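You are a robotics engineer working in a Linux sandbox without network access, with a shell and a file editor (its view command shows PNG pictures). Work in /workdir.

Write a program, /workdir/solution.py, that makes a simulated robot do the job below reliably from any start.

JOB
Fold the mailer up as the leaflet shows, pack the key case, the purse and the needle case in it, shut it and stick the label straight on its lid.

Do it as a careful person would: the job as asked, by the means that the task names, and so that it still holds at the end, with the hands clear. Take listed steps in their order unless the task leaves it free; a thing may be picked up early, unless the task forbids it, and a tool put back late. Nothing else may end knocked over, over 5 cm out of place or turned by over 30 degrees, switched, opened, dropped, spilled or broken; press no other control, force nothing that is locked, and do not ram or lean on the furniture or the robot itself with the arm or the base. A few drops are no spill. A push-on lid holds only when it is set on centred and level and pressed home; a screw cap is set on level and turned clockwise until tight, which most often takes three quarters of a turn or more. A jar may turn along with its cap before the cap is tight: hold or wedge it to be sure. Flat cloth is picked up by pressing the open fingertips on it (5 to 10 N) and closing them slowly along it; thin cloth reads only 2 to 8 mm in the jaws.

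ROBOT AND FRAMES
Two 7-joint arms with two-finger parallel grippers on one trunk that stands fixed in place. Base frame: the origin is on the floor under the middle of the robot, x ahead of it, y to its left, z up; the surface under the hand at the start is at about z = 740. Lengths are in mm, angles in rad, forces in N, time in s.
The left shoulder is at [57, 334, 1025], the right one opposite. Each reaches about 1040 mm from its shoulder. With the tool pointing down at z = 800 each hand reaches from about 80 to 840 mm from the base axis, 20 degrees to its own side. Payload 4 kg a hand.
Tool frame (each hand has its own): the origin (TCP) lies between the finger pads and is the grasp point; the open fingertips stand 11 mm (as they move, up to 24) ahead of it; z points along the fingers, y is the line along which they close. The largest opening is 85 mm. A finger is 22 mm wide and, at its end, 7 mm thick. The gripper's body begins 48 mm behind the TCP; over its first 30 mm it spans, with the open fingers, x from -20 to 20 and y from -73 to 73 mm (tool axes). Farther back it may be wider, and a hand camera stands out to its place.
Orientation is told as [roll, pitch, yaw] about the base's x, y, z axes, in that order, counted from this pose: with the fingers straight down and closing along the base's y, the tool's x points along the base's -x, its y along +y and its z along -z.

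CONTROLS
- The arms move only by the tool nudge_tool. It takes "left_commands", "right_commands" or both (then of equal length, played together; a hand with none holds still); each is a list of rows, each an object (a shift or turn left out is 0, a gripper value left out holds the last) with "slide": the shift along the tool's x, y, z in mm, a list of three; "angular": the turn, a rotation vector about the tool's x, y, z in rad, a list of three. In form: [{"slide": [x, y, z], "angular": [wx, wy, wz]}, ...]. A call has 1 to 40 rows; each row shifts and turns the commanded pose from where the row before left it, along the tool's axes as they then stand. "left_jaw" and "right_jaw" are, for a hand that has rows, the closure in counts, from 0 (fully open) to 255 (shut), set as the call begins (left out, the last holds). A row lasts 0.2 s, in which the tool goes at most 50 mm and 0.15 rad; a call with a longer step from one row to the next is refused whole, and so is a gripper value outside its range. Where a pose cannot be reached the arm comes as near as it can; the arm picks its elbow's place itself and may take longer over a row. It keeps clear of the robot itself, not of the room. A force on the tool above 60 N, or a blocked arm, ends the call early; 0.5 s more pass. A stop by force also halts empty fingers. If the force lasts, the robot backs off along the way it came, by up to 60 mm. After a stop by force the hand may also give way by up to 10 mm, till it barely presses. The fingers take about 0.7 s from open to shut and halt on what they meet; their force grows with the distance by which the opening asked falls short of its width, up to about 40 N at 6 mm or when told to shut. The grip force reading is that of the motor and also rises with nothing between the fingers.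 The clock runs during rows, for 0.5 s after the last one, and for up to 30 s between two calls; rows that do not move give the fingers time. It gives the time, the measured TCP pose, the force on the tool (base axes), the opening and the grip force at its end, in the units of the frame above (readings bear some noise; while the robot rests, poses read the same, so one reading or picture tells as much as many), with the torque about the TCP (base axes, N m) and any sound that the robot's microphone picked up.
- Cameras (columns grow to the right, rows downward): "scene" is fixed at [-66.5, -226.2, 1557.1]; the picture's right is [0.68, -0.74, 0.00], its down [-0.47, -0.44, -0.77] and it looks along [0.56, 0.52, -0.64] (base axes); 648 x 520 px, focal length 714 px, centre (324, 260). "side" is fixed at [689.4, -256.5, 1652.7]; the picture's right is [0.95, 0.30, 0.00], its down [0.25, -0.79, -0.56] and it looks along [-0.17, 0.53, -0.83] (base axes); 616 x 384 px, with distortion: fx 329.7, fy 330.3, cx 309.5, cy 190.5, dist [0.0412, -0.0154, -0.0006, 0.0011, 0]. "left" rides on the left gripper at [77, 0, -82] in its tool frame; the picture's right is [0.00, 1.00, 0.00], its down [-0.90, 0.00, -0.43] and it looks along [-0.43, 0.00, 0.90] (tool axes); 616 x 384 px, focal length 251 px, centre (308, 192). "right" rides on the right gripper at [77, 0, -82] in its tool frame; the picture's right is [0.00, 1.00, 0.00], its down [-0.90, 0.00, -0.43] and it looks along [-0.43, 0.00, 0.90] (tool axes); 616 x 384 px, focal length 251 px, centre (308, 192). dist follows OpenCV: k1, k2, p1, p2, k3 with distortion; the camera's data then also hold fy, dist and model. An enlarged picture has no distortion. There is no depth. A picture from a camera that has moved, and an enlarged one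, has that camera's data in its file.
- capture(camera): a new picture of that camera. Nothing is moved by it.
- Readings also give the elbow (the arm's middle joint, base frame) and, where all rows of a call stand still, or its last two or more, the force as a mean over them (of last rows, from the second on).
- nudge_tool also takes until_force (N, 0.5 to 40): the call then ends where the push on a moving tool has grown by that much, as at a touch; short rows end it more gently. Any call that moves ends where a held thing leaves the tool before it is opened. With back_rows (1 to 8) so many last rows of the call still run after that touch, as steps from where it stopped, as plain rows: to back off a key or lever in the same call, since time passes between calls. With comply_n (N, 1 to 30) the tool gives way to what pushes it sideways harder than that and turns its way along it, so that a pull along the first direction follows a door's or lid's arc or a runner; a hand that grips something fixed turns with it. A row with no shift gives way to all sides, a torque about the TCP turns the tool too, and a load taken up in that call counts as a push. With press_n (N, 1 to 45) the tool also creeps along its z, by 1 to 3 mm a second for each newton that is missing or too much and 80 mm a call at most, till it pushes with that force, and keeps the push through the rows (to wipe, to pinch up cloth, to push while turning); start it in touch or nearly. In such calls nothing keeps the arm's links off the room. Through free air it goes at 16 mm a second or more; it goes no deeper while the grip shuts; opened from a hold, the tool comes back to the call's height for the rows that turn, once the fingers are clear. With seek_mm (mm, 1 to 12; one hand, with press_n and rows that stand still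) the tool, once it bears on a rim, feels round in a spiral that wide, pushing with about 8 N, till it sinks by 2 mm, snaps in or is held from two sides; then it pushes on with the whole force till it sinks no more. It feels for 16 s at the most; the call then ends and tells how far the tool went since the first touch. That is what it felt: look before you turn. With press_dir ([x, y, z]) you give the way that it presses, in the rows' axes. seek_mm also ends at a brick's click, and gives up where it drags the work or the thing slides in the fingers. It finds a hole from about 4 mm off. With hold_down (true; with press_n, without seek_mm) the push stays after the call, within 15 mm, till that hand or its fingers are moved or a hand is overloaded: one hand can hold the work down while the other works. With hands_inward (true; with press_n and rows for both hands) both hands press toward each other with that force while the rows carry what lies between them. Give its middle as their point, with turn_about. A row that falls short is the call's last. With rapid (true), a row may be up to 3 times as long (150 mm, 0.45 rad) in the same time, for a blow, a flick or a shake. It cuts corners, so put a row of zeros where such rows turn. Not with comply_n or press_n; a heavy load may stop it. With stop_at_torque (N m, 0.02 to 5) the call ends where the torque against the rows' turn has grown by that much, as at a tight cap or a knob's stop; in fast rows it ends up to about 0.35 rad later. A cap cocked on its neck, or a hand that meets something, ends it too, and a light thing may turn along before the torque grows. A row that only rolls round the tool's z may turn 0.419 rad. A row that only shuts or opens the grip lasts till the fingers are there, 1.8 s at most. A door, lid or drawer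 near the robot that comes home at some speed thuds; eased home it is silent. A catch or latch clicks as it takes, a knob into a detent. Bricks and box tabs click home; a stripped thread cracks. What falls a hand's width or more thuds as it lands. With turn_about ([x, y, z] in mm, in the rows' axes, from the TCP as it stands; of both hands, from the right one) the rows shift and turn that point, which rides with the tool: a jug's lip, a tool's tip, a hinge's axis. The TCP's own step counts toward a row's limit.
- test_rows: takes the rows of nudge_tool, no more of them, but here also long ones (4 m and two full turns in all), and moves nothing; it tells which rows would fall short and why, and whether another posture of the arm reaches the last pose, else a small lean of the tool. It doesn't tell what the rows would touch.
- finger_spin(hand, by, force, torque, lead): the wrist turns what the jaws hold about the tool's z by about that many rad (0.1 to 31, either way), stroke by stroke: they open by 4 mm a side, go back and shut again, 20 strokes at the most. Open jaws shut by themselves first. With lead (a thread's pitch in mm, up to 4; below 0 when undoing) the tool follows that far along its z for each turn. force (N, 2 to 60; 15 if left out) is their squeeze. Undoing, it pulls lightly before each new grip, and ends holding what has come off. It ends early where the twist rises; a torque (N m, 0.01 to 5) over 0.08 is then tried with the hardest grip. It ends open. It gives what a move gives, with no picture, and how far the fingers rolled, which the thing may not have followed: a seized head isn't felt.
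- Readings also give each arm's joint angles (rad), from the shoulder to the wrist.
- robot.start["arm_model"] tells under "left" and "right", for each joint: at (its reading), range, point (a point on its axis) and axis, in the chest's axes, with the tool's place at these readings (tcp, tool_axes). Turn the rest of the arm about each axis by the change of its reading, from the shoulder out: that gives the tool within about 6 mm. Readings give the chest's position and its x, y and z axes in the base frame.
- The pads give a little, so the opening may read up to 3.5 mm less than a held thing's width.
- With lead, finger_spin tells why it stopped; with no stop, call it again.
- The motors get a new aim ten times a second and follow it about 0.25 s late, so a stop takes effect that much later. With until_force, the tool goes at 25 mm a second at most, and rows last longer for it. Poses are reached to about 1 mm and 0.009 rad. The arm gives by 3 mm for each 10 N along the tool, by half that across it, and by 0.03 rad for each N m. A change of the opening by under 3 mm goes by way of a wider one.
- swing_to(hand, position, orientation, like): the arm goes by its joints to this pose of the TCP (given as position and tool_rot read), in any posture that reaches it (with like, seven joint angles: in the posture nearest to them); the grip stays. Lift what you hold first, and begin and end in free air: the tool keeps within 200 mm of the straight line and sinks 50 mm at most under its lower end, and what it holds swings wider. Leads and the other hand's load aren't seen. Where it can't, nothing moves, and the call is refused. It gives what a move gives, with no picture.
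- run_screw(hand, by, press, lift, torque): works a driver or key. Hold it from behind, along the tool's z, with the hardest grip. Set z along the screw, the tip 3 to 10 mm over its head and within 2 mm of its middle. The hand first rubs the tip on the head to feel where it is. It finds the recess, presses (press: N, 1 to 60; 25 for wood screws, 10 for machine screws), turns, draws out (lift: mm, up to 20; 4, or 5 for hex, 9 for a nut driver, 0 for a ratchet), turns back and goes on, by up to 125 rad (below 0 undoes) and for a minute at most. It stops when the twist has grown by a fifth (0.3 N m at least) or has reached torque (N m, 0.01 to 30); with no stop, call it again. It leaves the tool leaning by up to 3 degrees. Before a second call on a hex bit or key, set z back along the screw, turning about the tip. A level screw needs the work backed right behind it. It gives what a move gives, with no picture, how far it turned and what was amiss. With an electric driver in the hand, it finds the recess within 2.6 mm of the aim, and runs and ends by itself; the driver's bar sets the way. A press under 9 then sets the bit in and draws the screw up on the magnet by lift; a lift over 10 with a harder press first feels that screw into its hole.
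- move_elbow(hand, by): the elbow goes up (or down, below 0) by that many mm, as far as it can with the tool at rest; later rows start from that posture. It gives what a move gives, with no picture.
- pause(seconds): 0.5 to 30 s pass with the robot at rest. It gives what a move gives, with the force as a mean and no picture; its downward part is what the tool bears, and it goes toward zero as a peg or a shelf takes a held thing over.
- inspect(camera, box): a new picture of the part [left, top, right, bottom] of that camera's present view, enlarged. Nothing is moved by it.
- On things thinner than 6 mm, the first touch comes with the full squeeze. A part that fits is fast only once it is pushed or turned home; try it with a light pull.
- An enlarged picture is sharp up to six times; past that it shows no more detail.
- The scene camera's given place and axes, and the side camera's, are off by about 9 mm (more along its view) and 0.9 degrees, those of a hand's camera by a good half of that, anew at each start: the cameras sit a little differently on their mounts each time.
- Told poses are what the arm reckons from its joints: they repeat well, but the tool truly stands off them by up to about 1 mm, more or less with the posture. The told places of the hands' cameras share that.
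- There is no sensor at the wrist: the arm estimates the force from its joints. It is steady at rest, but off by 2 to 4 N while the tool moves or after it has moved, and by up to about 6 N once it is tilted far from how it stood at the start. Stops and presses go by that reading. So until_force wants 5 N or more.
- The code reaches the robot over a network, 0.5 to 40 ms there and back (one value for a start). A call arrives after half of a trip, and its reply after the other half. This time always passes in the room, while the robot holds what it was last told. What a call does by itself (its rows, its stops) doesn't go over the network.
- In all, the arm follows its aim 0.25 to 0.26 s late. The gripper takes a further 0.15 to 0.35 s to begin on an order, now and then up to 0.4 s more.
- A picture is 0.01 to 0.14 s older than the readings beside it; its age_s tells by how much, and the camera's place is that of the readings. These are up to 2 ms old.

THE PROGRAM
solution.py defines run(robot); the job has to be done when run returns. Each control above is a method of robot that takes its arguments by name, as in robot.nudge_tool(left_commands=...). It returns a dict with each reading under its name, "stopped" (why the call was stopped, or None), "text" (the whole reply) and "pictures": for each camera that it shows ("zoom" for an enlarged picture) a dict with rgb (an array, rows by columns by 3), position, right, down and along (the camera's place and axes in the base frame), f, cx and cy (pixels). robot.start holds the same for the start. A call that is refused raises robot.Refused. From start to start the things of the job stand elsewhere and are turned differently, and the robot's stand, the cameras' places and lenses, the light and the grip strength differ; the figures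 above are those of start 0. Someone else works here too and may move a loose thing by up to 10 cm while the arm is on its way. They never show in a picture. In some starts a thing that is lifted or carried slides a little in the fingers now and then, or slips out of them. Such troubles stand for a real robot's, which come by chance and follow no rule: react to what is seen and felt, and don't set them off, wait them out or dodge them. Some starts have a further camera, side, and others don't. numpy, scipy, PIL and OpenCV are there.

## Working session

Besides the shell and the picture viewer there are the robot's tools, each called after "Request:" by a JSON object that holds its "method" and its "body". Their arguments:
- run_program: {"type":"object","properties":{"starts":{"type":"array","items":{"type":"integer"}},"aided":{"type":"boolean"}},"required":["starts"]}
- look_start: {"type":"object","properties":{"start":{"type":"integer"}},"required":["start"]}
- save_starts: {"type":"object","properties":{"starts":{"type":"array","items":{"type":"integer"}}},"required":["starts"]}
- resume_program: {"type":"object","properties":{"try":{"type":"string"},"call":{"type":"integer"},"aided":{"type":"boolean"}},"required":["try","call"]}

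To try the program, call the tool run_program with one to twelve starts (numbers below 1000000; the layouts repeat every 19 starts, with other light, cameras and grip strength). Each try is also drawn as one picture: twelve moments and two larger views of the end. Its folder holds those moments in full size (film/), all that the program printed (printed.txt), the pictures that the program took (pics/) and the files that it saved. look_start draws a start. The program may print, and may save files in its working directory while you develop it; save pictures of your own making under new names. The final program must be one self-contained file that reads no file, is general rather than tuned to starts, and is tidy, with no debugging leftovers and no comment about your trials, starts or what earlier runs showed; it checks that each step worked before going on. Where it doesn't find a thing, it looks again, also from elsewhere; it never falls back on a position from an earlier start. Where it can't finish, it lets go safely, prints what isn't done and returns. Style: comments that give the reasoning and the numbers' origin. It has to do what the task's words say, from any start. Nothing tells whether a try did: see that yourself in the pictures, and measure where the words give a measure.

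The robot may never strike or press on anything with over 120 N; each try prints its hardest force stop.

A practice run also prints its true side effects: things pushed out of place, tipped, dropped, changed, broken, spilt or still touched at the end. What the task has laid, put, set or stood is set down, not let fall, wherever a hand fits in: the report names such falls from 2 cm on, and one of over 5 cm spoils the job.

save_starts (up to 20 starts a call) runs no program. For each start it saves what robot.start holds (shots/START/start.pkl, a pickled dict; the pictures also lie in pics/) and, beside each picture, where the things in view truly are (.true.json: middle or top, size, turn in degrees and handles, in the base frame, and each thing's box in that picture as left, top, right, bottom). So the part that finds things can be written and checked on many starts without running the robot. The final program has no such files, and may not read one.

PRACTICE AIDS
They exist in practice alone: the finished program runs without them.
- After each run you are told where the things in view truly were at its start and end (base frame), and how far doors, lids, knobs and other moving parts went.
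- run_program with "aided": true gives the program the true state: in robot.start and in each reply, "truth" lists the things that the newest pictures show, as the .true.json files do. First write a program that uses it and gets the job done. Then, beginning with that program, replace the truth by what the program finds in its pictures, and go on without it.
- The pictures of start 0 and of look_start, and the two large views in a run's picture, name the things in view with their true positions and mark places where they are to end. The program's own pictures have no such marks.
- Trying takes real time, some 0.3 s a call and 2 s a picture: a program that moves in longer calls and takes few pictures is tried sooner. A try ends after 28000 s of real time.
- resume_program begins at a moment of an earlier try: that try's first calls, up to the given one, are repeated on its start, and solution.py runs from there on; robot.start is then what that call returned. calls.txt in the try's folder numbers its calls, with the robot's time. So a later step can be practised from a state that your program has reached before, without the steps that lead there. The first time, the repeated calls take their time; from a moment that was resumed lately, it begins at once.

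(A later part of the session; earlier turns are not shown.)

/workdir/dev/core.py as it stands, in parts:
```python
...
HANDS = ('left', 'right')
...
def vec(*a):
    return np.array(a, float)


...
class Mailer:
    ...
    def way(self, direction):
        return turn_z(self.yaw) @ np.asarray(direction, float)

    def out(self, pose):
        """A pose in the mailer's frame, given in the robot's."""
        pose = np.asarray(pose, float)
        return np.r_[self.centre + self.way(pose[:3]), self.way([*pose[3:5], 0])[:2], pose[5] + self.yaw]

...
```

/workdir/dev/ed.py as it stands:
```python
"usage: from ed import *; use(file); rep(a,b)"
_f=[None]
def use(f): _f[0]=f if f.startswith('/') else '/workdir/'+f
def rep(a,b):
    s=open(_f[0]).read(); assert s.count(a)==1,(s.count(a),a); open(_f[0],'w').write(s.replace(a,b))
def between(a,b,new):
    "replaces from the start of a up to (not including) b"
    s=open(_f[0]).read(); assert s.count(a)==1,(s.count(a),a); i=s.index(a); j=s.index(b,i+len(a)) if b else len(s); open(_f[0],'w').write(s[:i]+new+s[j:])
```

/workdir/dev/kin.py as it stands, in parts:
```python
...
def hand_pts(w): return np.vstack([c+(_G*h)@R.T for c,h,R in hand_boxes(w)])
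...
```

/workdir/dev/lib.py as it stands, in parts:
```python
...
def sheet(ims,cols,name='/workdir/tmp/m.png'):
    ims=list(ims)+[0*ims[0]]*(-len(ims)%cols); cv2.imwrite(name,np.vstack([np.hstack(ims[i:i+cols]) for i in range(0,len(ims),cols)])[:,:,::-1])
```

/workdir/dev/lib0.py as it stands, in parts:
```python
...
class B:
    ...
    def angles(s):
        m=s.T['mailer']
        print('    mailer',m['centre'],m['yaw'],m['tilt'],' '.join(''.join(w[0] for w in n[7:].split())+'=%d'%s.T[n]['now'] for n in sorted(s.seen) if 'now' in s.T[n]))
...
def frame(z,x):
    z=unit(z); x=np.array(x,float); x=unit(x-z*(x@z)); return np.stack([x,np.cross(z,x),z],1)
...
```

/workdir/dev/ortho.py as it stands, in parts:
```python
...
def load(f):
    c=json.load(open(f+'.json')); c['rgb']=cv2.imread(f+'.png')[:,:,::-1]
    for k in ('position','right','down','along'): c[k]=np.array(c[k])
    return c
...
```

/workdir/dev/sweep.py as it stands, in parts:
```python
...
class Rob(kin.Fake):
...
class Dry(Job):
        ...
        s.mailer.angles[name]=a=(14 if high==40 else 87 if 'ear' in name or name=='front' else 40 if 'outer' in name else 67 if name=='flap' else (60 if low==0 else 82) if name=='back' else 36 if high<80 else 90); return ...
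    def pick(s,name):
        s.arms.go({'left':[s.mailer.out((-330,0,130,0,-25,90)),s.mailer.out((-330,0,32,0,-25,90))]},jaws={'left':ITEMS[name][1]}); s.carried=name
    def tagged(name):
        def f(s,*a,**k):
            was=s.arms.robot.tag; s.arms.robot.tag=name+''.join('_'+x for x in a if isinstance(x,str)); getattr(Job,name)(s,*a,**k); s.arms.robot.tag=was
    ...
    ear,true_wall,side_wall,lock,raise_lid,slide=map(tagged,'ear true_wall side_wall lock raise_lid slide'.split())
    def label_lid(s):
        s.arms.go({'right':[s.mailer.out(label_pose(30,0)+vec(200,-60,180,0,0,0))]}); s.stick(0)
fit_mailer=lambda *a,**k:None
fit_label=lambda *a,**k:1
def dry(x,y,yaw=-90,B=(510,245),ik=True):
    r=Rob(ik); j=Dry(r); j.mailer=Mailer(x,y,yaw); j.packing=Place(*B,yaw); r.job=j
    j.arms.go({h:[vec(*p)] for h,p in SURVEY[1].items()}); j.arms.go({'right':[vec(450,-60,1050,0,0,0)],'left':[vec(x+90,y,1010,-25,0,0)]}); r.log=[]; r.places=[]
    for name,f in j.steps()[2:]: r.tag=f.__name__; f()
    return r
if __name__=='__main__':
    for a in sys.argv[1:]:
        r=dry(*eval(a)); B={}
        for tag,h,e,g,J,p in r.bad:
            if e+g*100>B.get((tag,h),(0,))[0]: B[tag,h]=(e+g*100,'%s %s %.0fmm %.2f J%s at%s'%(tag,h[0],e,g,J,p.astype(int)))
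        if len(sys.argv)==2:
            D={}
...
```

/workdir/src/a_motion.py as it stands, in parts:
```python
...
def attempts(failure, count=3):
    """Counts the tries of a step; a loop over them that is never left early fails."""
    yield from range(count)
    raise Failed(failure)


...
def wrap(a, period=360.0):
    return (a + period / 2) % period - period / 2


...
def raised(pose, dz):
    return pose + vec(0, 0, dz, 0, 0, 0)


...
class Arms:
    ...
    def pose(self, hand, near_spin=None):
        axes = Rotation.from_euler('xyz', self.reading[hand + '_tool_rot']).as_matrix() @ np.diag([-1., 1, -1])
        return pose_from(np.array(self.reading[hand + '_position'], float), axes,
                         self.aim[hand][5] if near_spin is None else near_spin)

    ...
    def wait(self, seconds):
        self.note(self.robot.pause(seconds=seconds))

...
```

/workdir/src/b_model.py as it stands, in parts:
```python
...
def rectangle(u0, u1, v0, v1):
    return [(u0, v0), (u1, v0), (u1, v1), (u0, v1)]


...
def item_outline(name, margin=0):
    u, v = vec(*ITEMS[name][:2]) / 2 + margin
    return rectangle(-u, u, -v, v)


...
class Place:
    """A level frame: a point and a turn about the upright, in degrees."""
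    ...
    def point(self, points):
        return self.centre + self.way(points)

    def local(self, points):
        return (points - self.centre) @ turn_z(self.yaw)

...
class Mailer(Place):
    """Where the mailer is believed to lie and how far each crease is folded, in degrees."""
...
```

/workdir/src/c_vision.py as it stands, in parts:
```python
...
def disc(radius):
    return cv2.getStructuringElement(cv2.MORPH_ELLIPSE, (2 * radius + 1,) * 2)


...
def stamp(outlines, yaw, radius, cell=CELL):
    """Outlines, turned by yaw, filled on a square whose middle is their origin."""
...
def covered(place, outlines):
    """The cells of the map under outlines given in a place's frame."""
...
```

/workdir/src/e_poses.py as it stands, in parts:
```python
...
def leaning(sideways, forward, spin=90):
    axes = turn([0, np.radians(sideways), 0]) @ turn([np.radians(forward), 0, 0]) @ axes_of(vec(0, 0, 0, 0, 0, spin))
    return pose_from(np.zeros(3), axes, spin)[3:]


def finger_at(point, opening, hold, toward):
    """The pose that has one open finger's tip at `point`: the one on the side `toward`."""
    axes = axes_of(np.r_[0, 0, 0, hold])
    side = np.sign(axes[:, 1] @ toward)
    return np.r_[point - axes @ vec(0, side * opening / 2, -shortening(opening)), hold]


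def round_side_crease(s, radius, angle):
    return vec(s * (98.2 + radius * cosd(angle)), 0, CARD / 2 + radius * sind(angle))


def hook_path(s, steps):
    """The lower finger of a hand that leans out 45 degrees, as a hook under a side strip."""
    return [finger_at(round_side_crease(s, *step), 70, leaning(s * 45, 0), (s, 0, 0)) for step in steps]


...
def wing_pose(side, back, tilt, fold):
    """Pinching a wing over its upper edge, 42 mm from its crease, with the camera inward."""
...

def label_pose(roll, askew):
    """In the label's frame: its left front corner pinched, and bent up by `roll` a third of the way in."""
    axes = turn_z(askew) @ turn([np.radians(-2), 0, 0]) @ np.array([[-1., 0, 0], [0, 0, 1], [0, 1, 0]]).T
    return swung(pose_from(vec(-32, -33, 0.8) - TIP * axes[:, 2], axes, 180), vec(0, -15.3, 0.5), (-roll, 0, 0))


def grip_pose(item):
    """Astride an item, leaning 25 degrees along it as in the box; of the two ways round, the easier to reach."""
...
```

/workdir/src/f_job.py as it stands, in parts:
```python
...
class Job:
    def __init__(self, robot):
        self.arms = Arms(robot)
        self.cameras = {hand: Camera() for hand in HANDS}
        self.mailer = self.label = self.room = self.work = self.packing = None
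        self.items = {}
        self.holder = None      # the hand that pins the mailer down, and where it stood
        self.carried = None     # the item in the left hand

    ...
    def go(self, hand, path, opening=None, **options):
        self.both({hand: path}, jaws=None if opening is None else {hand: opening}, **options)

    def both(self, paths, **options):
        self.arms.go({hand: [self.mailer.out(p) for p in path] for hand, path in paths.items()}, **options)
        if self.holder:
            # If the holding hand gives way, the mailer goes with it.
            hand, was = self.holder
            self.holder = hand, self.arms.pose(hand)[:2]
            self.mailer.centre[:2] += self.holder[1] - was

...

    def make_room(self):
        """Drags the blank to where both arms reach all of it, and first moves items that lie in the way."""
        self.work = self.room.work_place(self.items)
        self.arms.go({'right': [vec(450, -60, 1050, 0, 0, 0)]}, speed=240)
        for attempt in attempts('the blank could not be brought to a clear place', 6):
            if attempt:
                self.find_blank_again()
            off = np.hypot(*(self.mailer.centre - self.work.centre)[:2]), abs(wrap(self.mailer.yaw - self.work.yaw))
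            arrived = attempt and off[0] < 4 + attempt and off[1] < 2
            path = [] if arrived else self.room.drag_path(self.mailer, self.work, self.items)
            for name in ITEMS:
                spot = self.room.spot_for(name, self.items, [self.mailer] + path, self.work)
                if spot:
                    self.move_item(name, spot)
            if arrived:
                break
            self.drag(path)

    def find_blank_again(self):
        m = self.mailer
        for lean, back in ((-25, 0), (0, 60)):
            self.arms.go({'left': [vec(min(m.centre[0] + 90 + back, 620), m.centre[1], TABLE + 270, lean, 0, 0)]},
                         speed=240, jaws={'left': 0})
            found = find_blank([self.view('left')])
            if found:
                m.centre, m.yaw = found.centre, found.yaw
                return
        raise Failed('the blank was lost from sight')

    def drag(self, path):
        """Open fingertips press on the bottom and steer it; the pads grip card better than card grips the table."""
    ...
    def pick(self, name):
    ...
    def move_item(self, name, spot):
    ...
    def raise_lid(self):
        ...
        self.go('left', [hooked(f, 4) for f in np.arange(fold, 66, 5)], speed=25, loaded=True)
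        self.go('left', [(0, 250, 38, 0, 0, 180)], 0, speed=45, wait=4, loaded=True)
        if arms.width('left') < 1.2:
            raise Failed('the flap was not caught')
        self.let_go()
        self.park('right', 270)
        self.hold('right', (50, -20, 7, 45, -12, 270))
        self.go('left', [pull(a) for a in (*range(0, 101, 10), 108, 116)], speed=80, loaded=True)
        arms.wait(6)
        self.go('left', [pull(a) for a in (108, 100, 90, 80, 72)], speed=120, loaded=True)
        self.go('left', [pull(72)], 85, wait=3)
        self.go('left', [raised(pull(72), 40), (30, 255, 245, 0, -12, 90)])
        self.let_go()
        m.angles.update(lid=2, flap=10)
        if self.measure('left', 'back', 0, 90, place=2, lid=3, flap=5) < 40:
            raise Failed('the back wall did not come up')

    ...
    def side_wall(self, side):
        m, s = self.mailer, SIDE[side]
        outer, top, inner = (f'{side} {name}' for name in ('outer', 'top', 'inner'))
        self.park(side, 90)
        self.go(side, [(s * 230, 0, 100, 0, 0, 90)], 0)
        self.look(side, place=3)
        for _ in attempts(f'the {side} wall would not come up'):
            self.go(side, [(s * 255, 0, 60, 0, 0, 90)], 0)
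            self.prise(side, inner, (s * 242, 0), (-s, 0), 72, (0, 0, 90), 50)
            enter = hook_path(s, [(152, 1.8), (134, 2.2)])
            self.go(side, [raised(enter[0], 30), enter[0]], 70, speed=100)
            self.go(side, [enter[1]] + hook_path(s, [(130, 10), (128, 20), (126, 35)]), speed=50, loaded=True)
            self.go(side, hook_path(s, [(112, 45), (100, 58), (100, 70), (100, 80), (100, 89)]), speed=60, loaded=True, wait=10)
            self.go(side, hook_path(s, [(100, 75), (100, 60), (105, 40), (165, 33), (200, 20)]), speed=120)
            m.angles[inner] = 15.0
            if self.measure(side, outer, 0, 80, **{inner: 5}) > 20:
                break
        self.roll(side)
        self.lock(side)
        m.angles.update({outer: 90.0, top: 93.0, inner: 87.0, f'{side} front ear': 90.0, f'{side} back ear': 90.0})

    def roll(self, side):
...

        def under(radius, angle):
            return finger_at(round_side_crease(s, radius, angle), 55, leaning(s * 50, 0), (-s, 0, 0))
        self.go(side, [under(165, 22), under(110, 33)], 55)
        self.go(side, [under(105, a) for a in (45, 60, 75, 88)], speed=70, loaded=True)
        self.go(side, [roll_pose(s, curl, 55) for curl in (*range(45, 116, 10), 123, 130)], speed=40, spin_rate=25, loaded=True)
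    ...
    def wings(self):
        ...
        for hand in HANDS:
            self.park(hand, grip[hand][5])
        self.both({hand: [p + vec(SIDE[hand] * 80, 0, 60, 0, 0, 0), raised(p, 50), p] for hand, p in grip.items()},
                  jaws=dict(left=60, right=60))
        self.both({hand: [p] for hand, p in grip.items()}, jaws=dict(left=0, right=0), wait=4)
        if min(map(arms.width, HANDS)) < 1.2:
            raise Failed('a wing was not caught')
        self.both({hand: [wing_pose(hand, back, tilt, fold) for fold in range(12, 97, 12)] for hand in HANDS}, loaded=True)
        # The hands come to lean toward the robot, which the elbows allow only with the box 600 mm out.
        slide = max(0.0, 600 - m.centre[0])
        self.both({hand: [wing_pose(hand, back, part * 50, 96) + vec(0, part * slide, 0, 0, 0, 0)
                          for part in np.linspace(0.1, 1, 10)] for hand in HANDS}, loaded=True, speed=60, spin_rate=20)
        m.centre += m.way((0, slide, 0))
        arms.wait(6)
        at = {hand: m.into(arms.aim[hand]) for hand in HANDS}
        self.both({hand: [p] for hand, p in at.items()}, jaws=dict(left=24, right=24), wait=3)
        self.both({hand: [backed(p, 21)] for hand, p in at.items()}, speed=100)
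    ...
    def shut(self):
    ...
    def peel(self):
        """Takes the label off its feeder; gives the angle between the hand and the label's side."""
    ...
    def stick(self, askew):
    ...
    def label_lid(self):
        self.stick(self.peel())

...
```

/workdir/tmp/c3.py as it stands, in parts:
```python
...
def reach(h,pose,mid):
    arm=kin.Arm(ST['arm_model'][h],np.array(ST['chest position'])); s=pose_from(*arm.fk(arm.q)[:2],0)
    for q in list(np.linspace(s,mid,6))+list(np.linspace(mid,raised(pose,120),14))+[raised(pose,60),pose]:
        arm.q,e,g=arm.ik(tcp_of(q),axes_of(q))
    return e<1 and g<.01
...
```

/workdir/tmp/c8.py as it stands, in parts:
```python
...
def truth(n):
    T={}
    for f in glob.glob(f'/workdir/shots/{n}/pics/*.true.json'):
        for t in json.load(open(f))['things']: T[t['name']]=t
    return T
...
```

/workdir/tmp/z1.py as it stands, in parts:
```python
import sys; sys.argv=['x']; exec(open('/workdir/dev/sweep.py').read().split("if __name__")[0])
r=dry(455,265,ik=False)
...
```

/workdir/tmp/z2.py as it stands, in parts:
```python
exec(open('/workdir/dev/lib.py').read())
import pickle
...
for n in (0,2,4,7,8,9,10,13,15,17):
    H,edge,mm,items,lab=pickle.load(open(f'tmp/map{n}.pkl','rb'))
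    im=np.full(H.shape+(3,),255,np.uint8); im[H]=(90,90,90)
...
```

View /workdir/tmp/m.png

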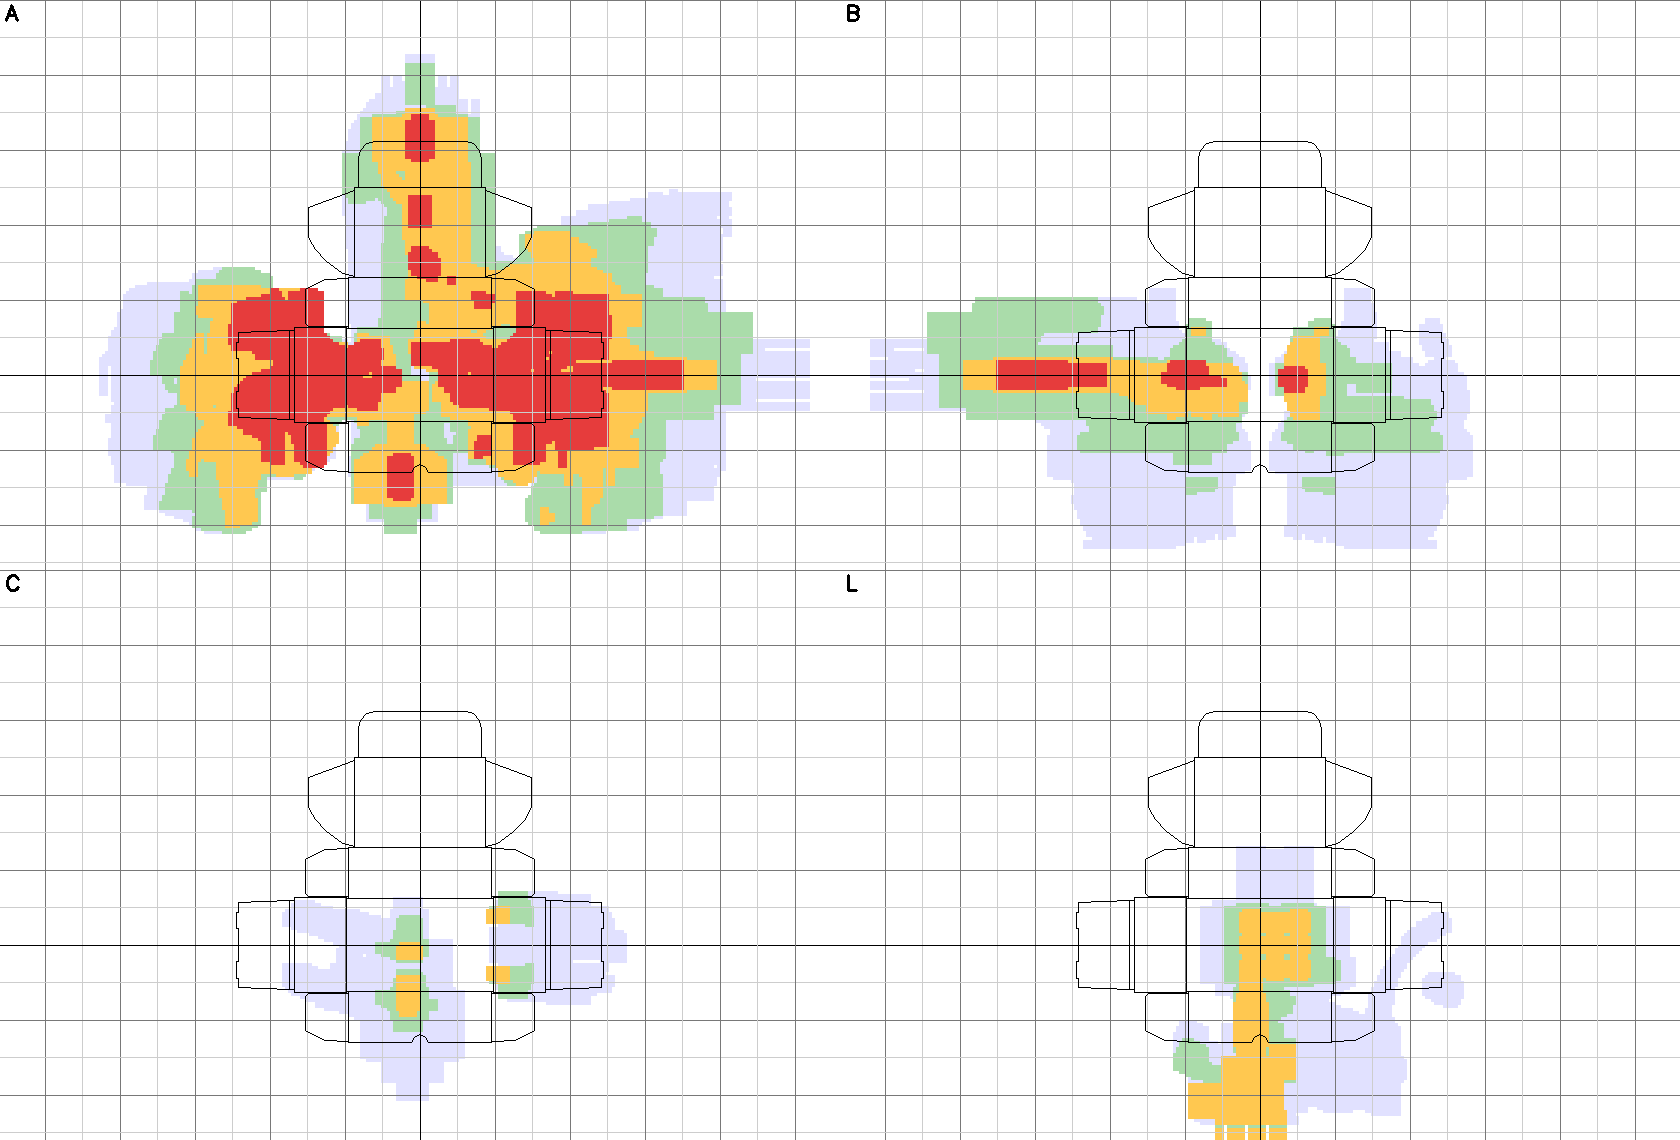

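```bash
cd /workdir && cat > src/d_plan.py <<'E'


# ---------------------------------------------------------------------------- planning

def filling(*outlines):
    """Points 8 mm apart that fill the outlines."""
    cells = stamp(outlines, 0, 480, 8)
    v, u = (np.array(np.nonzero(cells)) - len(cells) // 2) * 8.0
    return np.c_[u, v, 0 * u]


# What the hands sweep round the mailer while they fold it, worked out from the poses below and the
# gripper's shape: LOW is under 30 mm (the items' height), MID under 85 (the feeder's), HIGH under 130.
FLAT = filling(*BLANK)
LOW = filling(*BLANK, rectangle(-255, 255, -120, 118), rectangle(0, 352, -24, 24), rectangle(-22, 22, 0, 352))
MID = filling(rectangle(-320, 298, -200, 120), [(130, 120), (275, 120), (235, 192), (130, 192)],
              rectangle(0, 397, -24, 24), rectangle(-70, 82, 0, 358))
HIGH = filling(rectangle(-360, 445, -60, 100), rectangle(0, 322, -210, 212), rectangle(-22, 22, 0, 422))
# The same from the left wall on, with the way to where the lid is shut.
LATE = filling(rectangle(-352, 0, -24, 24), rectangle(-255, 0, -70, 70), rectangle(-170, 125, -130, 190))


def distances(cells):
    """For each cell of the map, the mm to the nearest of the given ones; below 0 inside them."""
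    cells = np.uint8(cells)
    return CELL * (cv2.distanceTransform(1 - cells, cv2.DIST_L2, 5) - cv2.distanceTransform(cells, cv2.DIST_L2, 5))


def gap(field, place, points):
    """The least value of a map under points given in a place's frame."""
    cells = np.int32((place.point(points)[:, :2] - GRID[0, 0]) / CELL + 0.5)
    return field[np.clip(cells[:, 1], 0, len(field) - 1), np.clip(cells[:, 0], 0, field.shape[1] - 1)].min()


def crowding(field, place, points, margin=15):
    """A cost that is 0 with the margin kept, and 1 with 8 mm of it lost."""
    return (max(0.0, margin - gap(field, place, points)) / 8) ** 2


def item_fields(items):
    return {name: distances(covered(item, [item_outline(name)])) for name, item in items.items()}


class Room:
    """Chooses places and paths on the table that keep clear of what has to stay where it is."""

    def __init__(self, blocked, edge, label):
        self.edge, self.blocked = edge, blocked
        self.feeder = distances(covered(label, [FEEDER, LABEL]))
        self.others = distances(blocked)
        self.solid = np.minimum(self.feeder, self.others)

    def places(self, items):
        """Where to fold the mailer, and where to pack it.

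        The ranges are those in which the arms reach every pose. The heights of the other things
        are not known, so the higher a hand passes over one, the less that counts.
        """
        fields = item_fields(items).values()
        nearest = np.clip(self.edge + 55, 435, 470)      # the bottom has to lie on the table

        def cost(place):
            x, y, _ = place.centre
            return (((x - 455) / 18) ** 2 + ((y - 275) / 45) ** 2 + ((place.yaw + 92) / 8) ** 2
                    + 2 * crowding(self.solid, place, LOW) + crowding(self.feeder, place, MID, 8)
                    + 0.1 * crowding(self.others, place, MID, 8) + 0.02 * crowding(self.others, place, HIGH, 8)
                    + 0.7 * sum(gap(field, place, LOW) < 20 for field in fields))
        folding = min((Place(x, y, yaw) for x in np.arange(nearest, max(466, nearest + 1), 6)
                       for y in range(225, 351, 6) for yaw in range(-106, -89, 4)), key=cost)
        # The right hand has to reach the wing, 6 mm beyond and 129 mm to the right of the box's middle.
        packing = min((Place(x, y, folding.yaw) for x in range(480, 521, 5) for y in range(200, 291, 5)
                       if np.hypot(x + 6, y + 201) < 685),
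                      key=lambda place: (np.sum((place.centre[:2] - (510, 235)) ** 2) / 30 ** 2
                                         + crowding(self.solid, place, LATE)))
        return folding, packing

    def drag_path(self, start, goal, items):
        """Places for the blank from start to goal: straight or bowed, turning early or late."""
        fields = item_fields(items).values()
        angle = wrap(goal.yaw - start.yaw)
        count = 2 + int(max(abs(angle) / 5, np.linalg.norm(goal.centre - start.centre) / 20))
        parts = np.linspace(0, 1, count + 1)[1:]

        def path(bow, lead):
            return [Place(*(start.centre + part * (goal.centre - start.centre))[:2] + np.sin(np.pi * part) * bow,
                          start.yaw + angle * (part + lead * part * (1 - part))) for part in parts]

        def cost(shape):
            places = path(*shape)
            return (np.sum(shape[0] ** 2) / 60 ** 2 + shape[1] ** 2 / 2
                    + max(crowding(self.solid, place, FLAT[::3], 20) for place in places)
                    + (max(0.0, max(self.edge + 55, 340) - min(place.centre[0] for place in places)) / 8) ** 2
                    + 0.7 * sum(min(gap(field, place, FLAT[::3]) for place in places) < 20 for field in fields))
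        steps = range(-80, 81, 20)
        return path(*min(((vec(x, y), lead) for x in steps for y in steps for lead in (-0.8, 0, 0.8)), key=cost))

    def spot_for(self, name, items, sweeps):
        """Where an item should go if it lies under one of the sweeps, (place, points) each; else None."""
        item, fields = items[name], item_fields(items)
        if min(gap(fields.pop(name) if k == 0 else own, *sweep) for k, sweep in enumerate(sweeps)
               for own in [item_fields({name: item})[name]]) >= 15:
            return None
E
PYTHONPATH=dev python - <<'E'
from ed import *
use('src/d_plan.py')
between("    def spot_for(",None,'''    def spot_for(self, name, items, sweeps):
        """Where an item should go if it lies under one of the sweeps, (place, points) each; else None."""
        item, swept = items[name], np.zeros(self.blocked.shape, bool)
        for place, points in sweeps:
            cells = np.int32((place.point(points)[:, :2] - GRID[0, 0]) / CELL + 0.5)
            swept[tuple(np.clip(cells[:, ::-1], 0, np.array(swept.shape) - 1).T)] = True
        swept, body = distances(swept), filling(item_outline(name))
        if gap(swept, item, body) >= 15:
            return None
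        others = np.min([field for other, field in item_fields(items).items() if other != name], 0)
        # Beside it the open fingers need 25 mm, and the hand above them 70 from anything tall.
        return min((Place(x, y, item.yaw) for x in np.arange(max(self.edge + 70, 380), 720, 15) for y in range(500, 780, 15)),
                   key=lambda spot: (np.sum((spot.centre - item.centre) ** 2) / 150 ** 2 + crowding(swept, spot, body, 35)
                                     + crowding(others, spot, body, 40) + crowding(self.solid, spot, body, 70)))

    def label_heading(self, label, mailer):
        """The angle to the label's side from which the right hand has the most room to take it."""
        box = distances(covered(mailer, [rectangle(-100, 100, -65, 65)]))
        fingers, wrist = filling(rectangle(-25, 25, -150, 0)), filling(rectangle(-45, 45, -280, -150))

        def cost(askew):
            hand = Place(*label.point((-32, -33, 0))[:2], label.yaw + askew)
            # It comes most easily 15 degrees from the right, both to the feeder and to the lid.
            return (((hand.yaw + 75) / 40) ** 2 + ((askew + mailer.yaw + 75) / 25) ** 2
                    + crowding(np.minimum(box, self.others), hand, fingers) + 0.2 * crowding(self.others, hand, wrist))
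        return min(range(-20, 41, 5), key=cost)
''')
use('src/e_poses.py')
rep("def label_pose(roll, askew):","PITCH = 20.0      # the hand comes down to the label at this angle, to pass over what stands before the feeder\n\n\ndef label_pose(roll, askew):")
E
cat > tmp/p1.py <<'E'
exec(open('/workdir/dev/lib.py').read())
import pickle
ims=[]; out={}
L={1:(283,745,355),3:(230,650,430),5:(275,730,450),6:(355,830,395),11:(280,670,455),12:(350,835,450),14:(300,775,425),16:(400,880,405),18:(295,745,395)}
for n in range(19):
    if n in L:
        T={}
        for f in glob.glob(f'shots/{n}/pics/*.true.json'):
            for t in json.load(open(f))['things']: T[t['name']]=t
        edge,lx,ly=L[n]; mm=(*T['mailer']['centre'][:2],T['mailer']['yaw']); lab=(*T['label']['centre'][:2],T['label']['yaw']); items={k:(*T[k]['centre'][:2],T[k]['yaw']) for k in ITEMS if k in T}
        X,Y=GRID[...,0],GRID[...,1]; y0=-101 if edge>290 else -151
        H=((X>lx)&(Y>ly))|(X>edge+670)|(Y>860)|((X>edge+45)&(X<edge+175)&(Y<y0+10))|((X>edge+200)&(X<edge+360)&(Y<y0))
    else: H,edge,mm,items,lab=pickle.load(open(f'tmp/map{n}.pkl','rb'))
    t0=time.time(); lab=Place(*lab); items={k:Place(*p) for k,p in items.items()}; R=Room(H,edge,lab); m=Place(*mm)
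    A,B=R.places(items); path=R.drag_path(m,A,items)
    im=np.full(H.shape+(3,),255,np.uint8)
    def dots(pl,P,c):
        q=np.int32((pl.point(P)[:,:2]-GRID[0,0])/CELL+.5).clip(0,[238,358])
        for a in(0,1):
            for b in (0,1): im[q[:,1]+a,q[:,0]+b]=c
    dots(A,HIGH,(200,240,200)); dots(A,MID,(255,225,150)); dots(A,LOW,(240,150,150)); dots(B,LATE,(200,170,240)); 
    im[H]=im[H]//3; F=covered(lab,[FEEDER,LABEL]); im[F]=im[F]//3
    def outl(pl,c,O=BLANK):
        e=np.uint8(covered(pl,O)); im[(e-cv2.erode(e,disc(1)))>0]=c
    for p in path[::3]: outl(p,(0,170,200))
    outl(m,(0,0,255)); outl(A,(120,60,0)); moved=0
    for k in items:
        im[covered(items[k],[item_outline(k)])]=(255,0,0)
        s=R.spot_for(k,items,[(p,FLAT) for p in [m]*0+path]+[(A,LOW),(B,LATE)])
        if s: items[k]=s; im[covered(s,[item_outline(k)])]=(0,160,0); moved+=1
    C=Place(*(B.centre+B.way((0,600-B.centre[0],0)))[:2],B.yaw); k=R.label_heading(lab,C)
    outl(Place(*lab.point((-32,-33,0))[:2],lab.yaw+k),(255,0,255),[rectangle(-25,25,-280,0)])
    im[:,int((edge-120)/4)]=(0,0,255)
    print(n,'A',A.centre[:2],A.yaw,'B',B.centre[:2],'low %.0f feed %.0f mid %.0f high %.0f late %.0f path %.0f'%(gap(R.solid,A,LOW),gap(R.feeder,A,MID),gap(R.others,A,MID),gap(R.others,A,HIGH),gap(R.solid,B,LATE),min(gap(R.solid,p,FLAT) for p in path)),'moved',moved,'askew',k,'%.1fs'%(time.time()-t0))
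    out[n]=dict(A=(*A.centre[:2],A.yaw),B=B.centre[:2],lab=(*lab.centre[:2],lab.yaw),k=k,items={k:(*p.centre[:2],p.yaw) for k,p in items.items()})
    im=im[50:340,20:220].transpose(1,0,2)[::-1,::-1]; im=cv2.resize(im,None,fx=1.35,fy=1.35,interpolation=0).copy(); cv2.putText(im,str(n),(5,260),0,.8,(0,0,0),2); ims.append(im)
sheet(ims,5); pickle.dump(out,open('tmp/plans.pkl','wb'))
E
python tmp/p1.py
```

```text
0 A [441. 279.] -94.0 B [490. 235.] low 14 feed 28 mid 24 high -28 late 12 path 14 moved 1 askew -20 0.6s
1 A [453. 279.] -94.0 B [510. 235.] low 16 feed 49 mid 24 high -28 late 34 path 16 moved 3 askew 20 0.8s
2 A [453. 315.] -94.0 B [510. 235.] low 56 feed 46 mid 8 high -41 late 20 path 20 moved 1 askew 15 0.6s
3 A [435. 315.] -106.0 B [490. 270.] low 20 feed -18 mid 12 high -4 late 14 path 11 moved 3 askew 10 0.7s
4 A [453. 291.] -90.0 B [510. 235.] low 66 feed 69 mid 30 high -16 late 67 path 9 moved 3 askew 25 0.9s
5 A [435. 345.] -94.0 B [510. 235.] low 30 feed 4 mid 56 high 40 late 17 path 11 moved 2 askew 25 0.7s
6 A [453. 315.] -90.0 B [510. 235.] low 56 feed 109 mid 8 high -44 late 121 path 68 moved 3 askew -5 0.8s
7 A [447. 327.] -98.0 B [510. 245.] low 17 feed 4 mid 23 high -35 late 16 path 18 moved 1 askew 0 1.5s
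8 A [447. 309.] -98.0 B [480. 265.] low 22 feed 6 mid 6 high -44 late 11 path 22 moved 2 askew -15 0.7s
9 A [453. 261.] -90.0 B [510. 235.] low 48 feed 47 mid 4 high -45 late 84 path 14 moved 1 askew 10 0.8s
10 A [453. 273.] -94.0 B [510. 235.] low 17 feed 20 mid 20 high -30 late 23 path 13 moved 1 askew 25 0.7s
11 A [441. 303.] -94.0 B [510. 235.] low 16 feed 4 mid 48 high -8 late 32 path 16 moved 2 askew 25 0.7s
12 A [453. 315.] -90.0 B [510. 235.] low 37 feed 11 mid 8 high -44 late 29 path 28 moved 2 askew 0 0.7s
13 A [453. 291.] -90.0 B [510. 235.] low 31 feed 114 mid 12 high -16 late 84 path 17 moved 2 askew 25 0.8s
14 A [453. 303.] -90.0 B [510. 235.] low 38 feed 8 mid -8 high -56 late 77 path 16 moved 2 askew 5 0.8s
15 A [459. 291.] -90.0 B [510. 235.] low 84 feed 73 mid 36 high -16 late 64 path 17 moved 1 askew 20 0.6s
16 A [455. 273.] -98.0 B [510. 235.] low 23 feed 84 mid 20 high -56 late 54 path 24 moved 1 askew 15 0.6s
17 A [435. 345.] -106.0 B [480. 280.] low 8 feed -11 mid -4 high -58 late -32 path 8 moved 1 askew -10 0.9s
18 A [447. 339.] -98.0 B [485. 265.] low 17 feed 4 mid 25 high -24 late 11 path 16 moved 1 askew -5 0.6s
```

View /workdir/tmp/m.png

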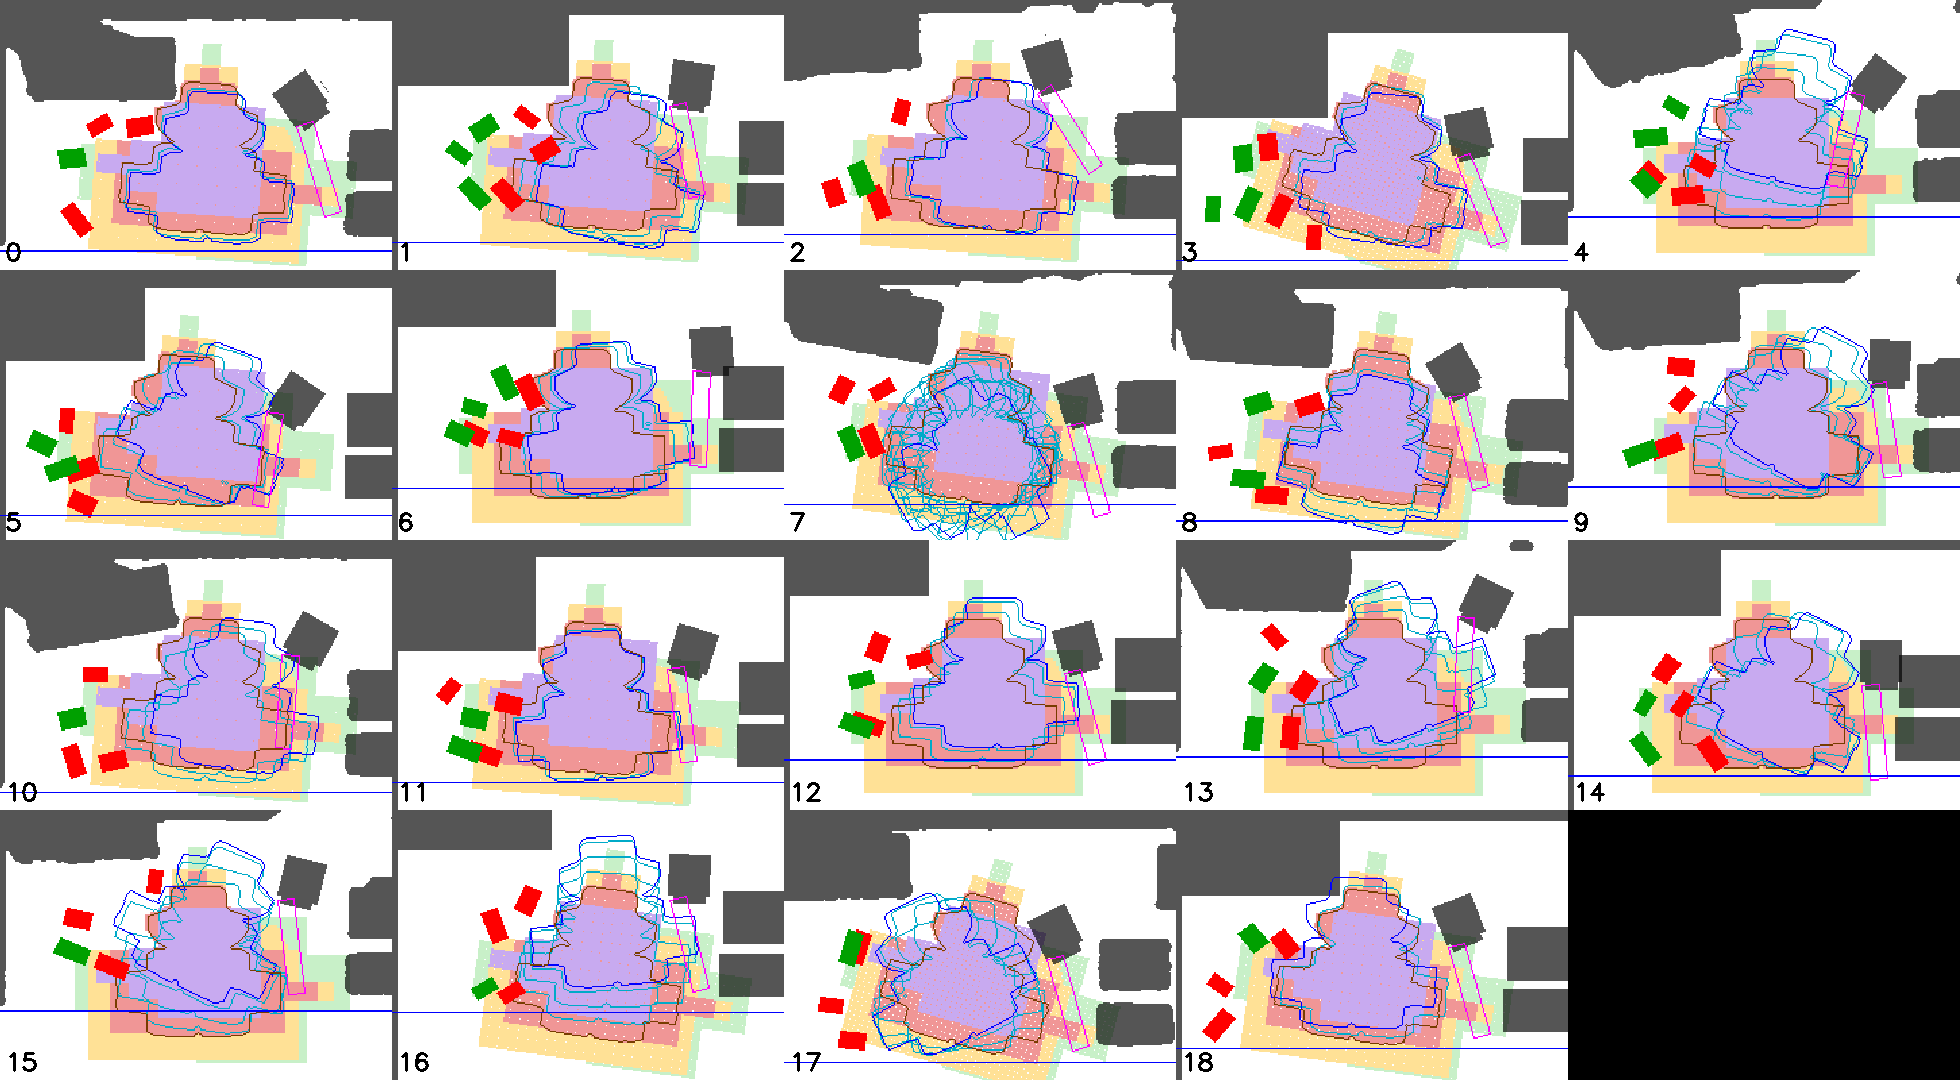

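```bash
cd /workdir && PYTHONPATH=dev python - <<'E'
from ed import *
use('src/d_plan.py')
between("# The same from the left wall on","\n\ndef distances","""# The same for the left wall, and for the folded box with a finger on its right wall.
LEFT_WALL = filling(rectangle(-352, 0, -24, 24), rectangle(-255, 0, -70, 70), rectangle(-170, 105, -130, 110))
BOX = filling(rectangle(-105, 115, -68, 68))
""")
rep('"""Where to fold the mailer, and where to pack it.','"""Where to fold the mailer, where to pack it and where to shut it.')
rep("""                                         + crowding(self.solid, place, LATE)))
        return folding, packing
""","""                                         + crowding(self.solid, place, LEFT_WALL)))
        # To lower the lid the hands lean toward the robot, which the elbows allow only 600 mm out.
        shutting = min((Place(600, y, folding.yaw) for y in range(200, 321, 5)),
                       key=lambda place: ((place.centre[1] - 235) / 40) ** 2 + crowding(self.solid, place, BOX, 25))
        return folding, packing, shutting
""")
use('src/f_job.py')
rep("self.mailer = self.label = self.room = self.work = self.packing = None","self.mailer = self.label = self.room = self.packing = self.shutting = None")
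between("    def make_room(self):","    def find_blank_again(self):",'''    def make_room(self):
        """Drags the blank to where both arms reach all of it, and first moves items that lie in the way."""
        m = self.mailer
        goal, self.packing, self.shutting = self.room.places(self.items)
        self.arms.go({'right': [vec(450, -60, 1050, 0, 0, 0)]}, speed=240)
        for attempt in attempts('the blank could not be brought to a clear place', 14):
            self.find_blank_again()
            off = np.linalg.norm(m.centre - goal.centre), abs(wrap(m.yaw - goal.yaw))
            arrived = off[0] < 4 + attempt / 2 and off[1] < 2 + attempt / 6
            path = [] if arrived else self.room.drag_path(m, goal, self.items)
            sweeps = [(place, FLAT) for place in path] + [(goal, LOW), (self.packing, LEFT_WALL)]
            for name in ITEMS:
                spot = self.room.spot_for(name, self.items, sweeps, m)
                if spot:
                    self.move_item(name, spot)
                    break
            else:
                if arrived:
                    return
                self.drag([place for place in path if abs(wrap(place.yaw - m.yaw)) < 45])

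''')
between("        # The hands come to lean toward the robot","        arms.wait(6)\n        at =","""        slide = m.local(self.shutting.centre)
        self.both({hand: [wing_pose(hand, back, part * 50, 96) + np.r_[part * slide, 0, 0, 0]
                          for part in np.linspace(0.1, 1, 10)] for hand in HANDS}, loaded=True, speed=60, spin_rate=20)
        m.centre += m.way(slide)
""")
use('src/d_plan.py')
rep("def spot_for(self, name, items, sweeps):","def spot_for(self, name, items, sweeps, blank):")
rep("        others = np.min([field for other, field in item_fields(items).items() if other != name], 0)\n","""        others = np.min([field for other, field in item_fields(items).items() if other != name], 0)
        swept = np.minimum(swept, distances(covered(blank, BLANK)))
""")
use('tmp/p1.py')
rep("A,B=R.places","A,B,C=R.places"); rep("dots(B,LATE","dots(B,LEFT_WALL"); rep("(B,LATE)])","(B,LEFT_WALL)],m)"); rep("gap(R.solid,B,LATE)","min(gap(R.solid,B,LEFT_WALL),gap(R.solid,C,BOX))")
rep("    C=Place(*(B.centre+B.way((0,600-B.centre[0],0)))[:2],B.yaw); k=","    k="); rep("B=B.centre[:2],lab","B=B.centre[:2],C=C.centre[:2],H=H,edge=edge,lab"); rep("'B',B.centre[:2],","'B',B.centre[:2],C.centre[1],")
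use('dev/sweep.py')
rep("def dry(x,y,yaw=-90,B=(510,245),ik=True):\n    r=Rob(ik); j=Dry(r); j.mailer=Mailer(x,y,yaw);","def dry(x,y,yaw=-90,B=(510,245),C=(600,240),ik=True,plan=None):\n    r=Rob(ik); j=Dry(r); j.plan=plan; j.shutting=Place(*C,yaw); j.mailer=Mailer(x,y,yaw);")
rep("    def pick(s,name):\n","""    def pick(s,name):
        if s.plan and name in s.plan['items']:
            g=grip_pose(Place(*s.plan['items'][name])); s.arms.go({'left':[raised(g,130),raised(g,60),g,raised(g,30)]},jaws={'left':ITEMS[name][1]}); s.carried=name; return
""")
rep("    def label_lid(s):\n","""    def label_lid(s):
        if s.plan:
            s.label=Place(*s.plan['lab'],815); s.room=Room(s.plan['H'],s.plan['edge'],s.label); s.arms.robot.tag='peel'; seq=iter([1,1,0,1,1]); globals().update(fit_label=lambda *a,**k:next(seq),find_label=lambda *a:None); k=s.peel(); s.arms.robot.tag='stick'; s.stick(k); return
""")
between("if __name__","        r=dry(*eval(a))","if __name__=='__main__':\n    for a in sys.argv[1:]:\n")
rep("        r=dry(*eval(a)); B={}\n","""        P=pickle.load(open('/workdir/tmp/plans.pkl','rb'))[int(a)] if a.isdigit() else None
        r=dry(*P['A'],P['B'],P['C'],plan=P) if P else dry(*eval(a)); B={}
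        if P:
            lab=Place(*P['lab']); D={}; O={}; F=distances(P['H'])
            for tag,hs in r.log:
                for h,(p,R,w) in hs.items():
                    q=p+kin.hand_pts(w)@R.T
                    if tag!='peel' or h=='left':
                        l=lab.local(q); e=np.abs(l-[0,25,37.5])-[60,71,37.5]; D[tag]=min(D.get(tag,999),int((np.linalg.norm(np.maximum(e,0),axis=1)+np.minimum(e.max(1),0)).min()))
                    c=np.int32((q[:,:2]-GRID[0,0])/CELL).clip(0,[239,359]); z=q[(F[c[:,1],c[:,0]]<0)&(q[:,0]>P['edge']+200),2]
                    if len(z): O[tag+h[0]]=min(O.get(tag+h[0],999),int(z.min()-740))
            print(a,'feeder',{k:v for k,v in D.items() if v<12},'over',{k:v for k,v in O.items() if v<140})
""")
rep("if len(sys.argv)==2:","if len(sys.argv)==2 and not P:")
E
python tmp/p1.py | cut -c1-110 | sed -n '1p;4p;9p;18,19p'; python dev/sweep.py 0 1 2 3 4 5 6 7 8 9 > tmp/o1.txt & python dev/sweep.py 10 11 12 13 14 15 16 17 18 > tmp/o2.txt; wait; cat tmp/o1.txt tmp/o2.txt
```

```text
0 A [441. 279.] -94.0 B [510. 235.] 235.0 low 14 feed 28 mid 24 high -28 late 42 path 14 moved 1 askew -20 0.6
3 A [435. 315.] -106.0 B [495. 235.] 235.0 low 20 feed -18 mid 12 high -4 late 16 path 11 moved 3 askew 10 0.7
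8 A [447. 309.] -98.0 B [510. 235.] 255.0 low 22 feed 6 mid 6 high -44 late 29 path 22 moved 2 askew -15 0.7s
17 A [435. 345.] -106.0 B [495. 255.] 295.0 low 8 feed -11 mid -4 high -58 late 13 path 8 moved 0 askew -10 0.
18 A [447. 339.] -98.0 B [510. 235.] 250.0 low 17 feed 4 mid 25 high -24 late 26 path 16 moved 1 askew -5 0.6s
0 feeder {} over {'raise_lidl': 125, 'side_wall_rightr': 114}
0 t571 stick r 14mm 0.05 J[4] at[550 258 836]
1 feeder {} over {'raise_lidl': 125, 'side_wall_rightr': 114}
1 t568 
2 feeder {} over {}
2 t564 
3 feeder {'true_wall_back': 6} over {'side_wall_leftl': 90}
3 t574 
4 feeder {} over {}
4 t571 
5 feeder {'true_wall_back': 11} over {}
5 t573 
6 feeder {} over {}
6 t570 
7 feeder {} over {}
7 t565 
8 feeder {} over {'side_wall_rightr': 109}
8 t578 stick r 22mm 0.07 J[4] at[551 280 836]
9 feeder {} over {}
9 t573 
10 feeder {} over {'side_wall_rightr': 109}
10 t574 
11 feeder {} over {}
11 t571 
12 feeder {} over {}
12 t571 
13 feeder {} over {}
13 t575 
14 feeder {'ear_right_back': 2} over {'side_wall_rightr': 109}
14 t565 
15 feeder {} over {}
15 t571 
16 feeder {} over {}
16 t569 
17 feeder {'true_wall_back': 4} over {}
17 t574 stick r 50mm 0.17 J[4] at[554 324 836]
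18 feeder {} over {}
18 t574 
```

```bash
cd /workdir && PYTHONPATH=dev python - <<'E'
from ed import *
use('src/f_job.py')
rep("""        def under(radius, angle):
            return finger_at(round_side_crease(s, radius, angle), 55, leaning(s * 50, 0), (-s, 0, 0))
        self.go(side, [under(165, 22), under(110, 33)], 55)
""","""        def under(radius, angle, lean=50):
            return finger_at(round_side_crease(s, radius, angle), 55, leaning(s * lean, 0), (-s, 0, 0))
        self.go(side, [under(155, min(self.mailer.angles[f'{side} outer'] - 6, 27), 45), under(110, 33)], 55)
""")
rep("enter = hook_path(s, [(152, 1.8), (134, 2.2)])","enter = hook_path(s, [(150, 1.8), (134, 2.2)])")
use('src/d_plan.py')
between("            # It comes most easily","        return min(range(-20","""            # It comes most easily 15 degrees from the right, and at the lid its wrist must stay within reach.
            stretch = np.hypot(*(Place(*mailer.point((-12, -33, 0))[:2], mailer.yaw + askew).point((0, -290, 0))[:2]
                                 - SHOULDER['right']))
            return (((hand.yaw + 75) / 40) ** 2 + ((askew + mailer.yaw + 75) / 25) ** 2 + max(0, stretch - 680)
                    + crowding(np.minimum(box, self.others), hand, fingers) + 0.1 * crowding(self.others, hand, wrist))
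""")
E
python tmp/z1.py
```

```text
(no output)
```

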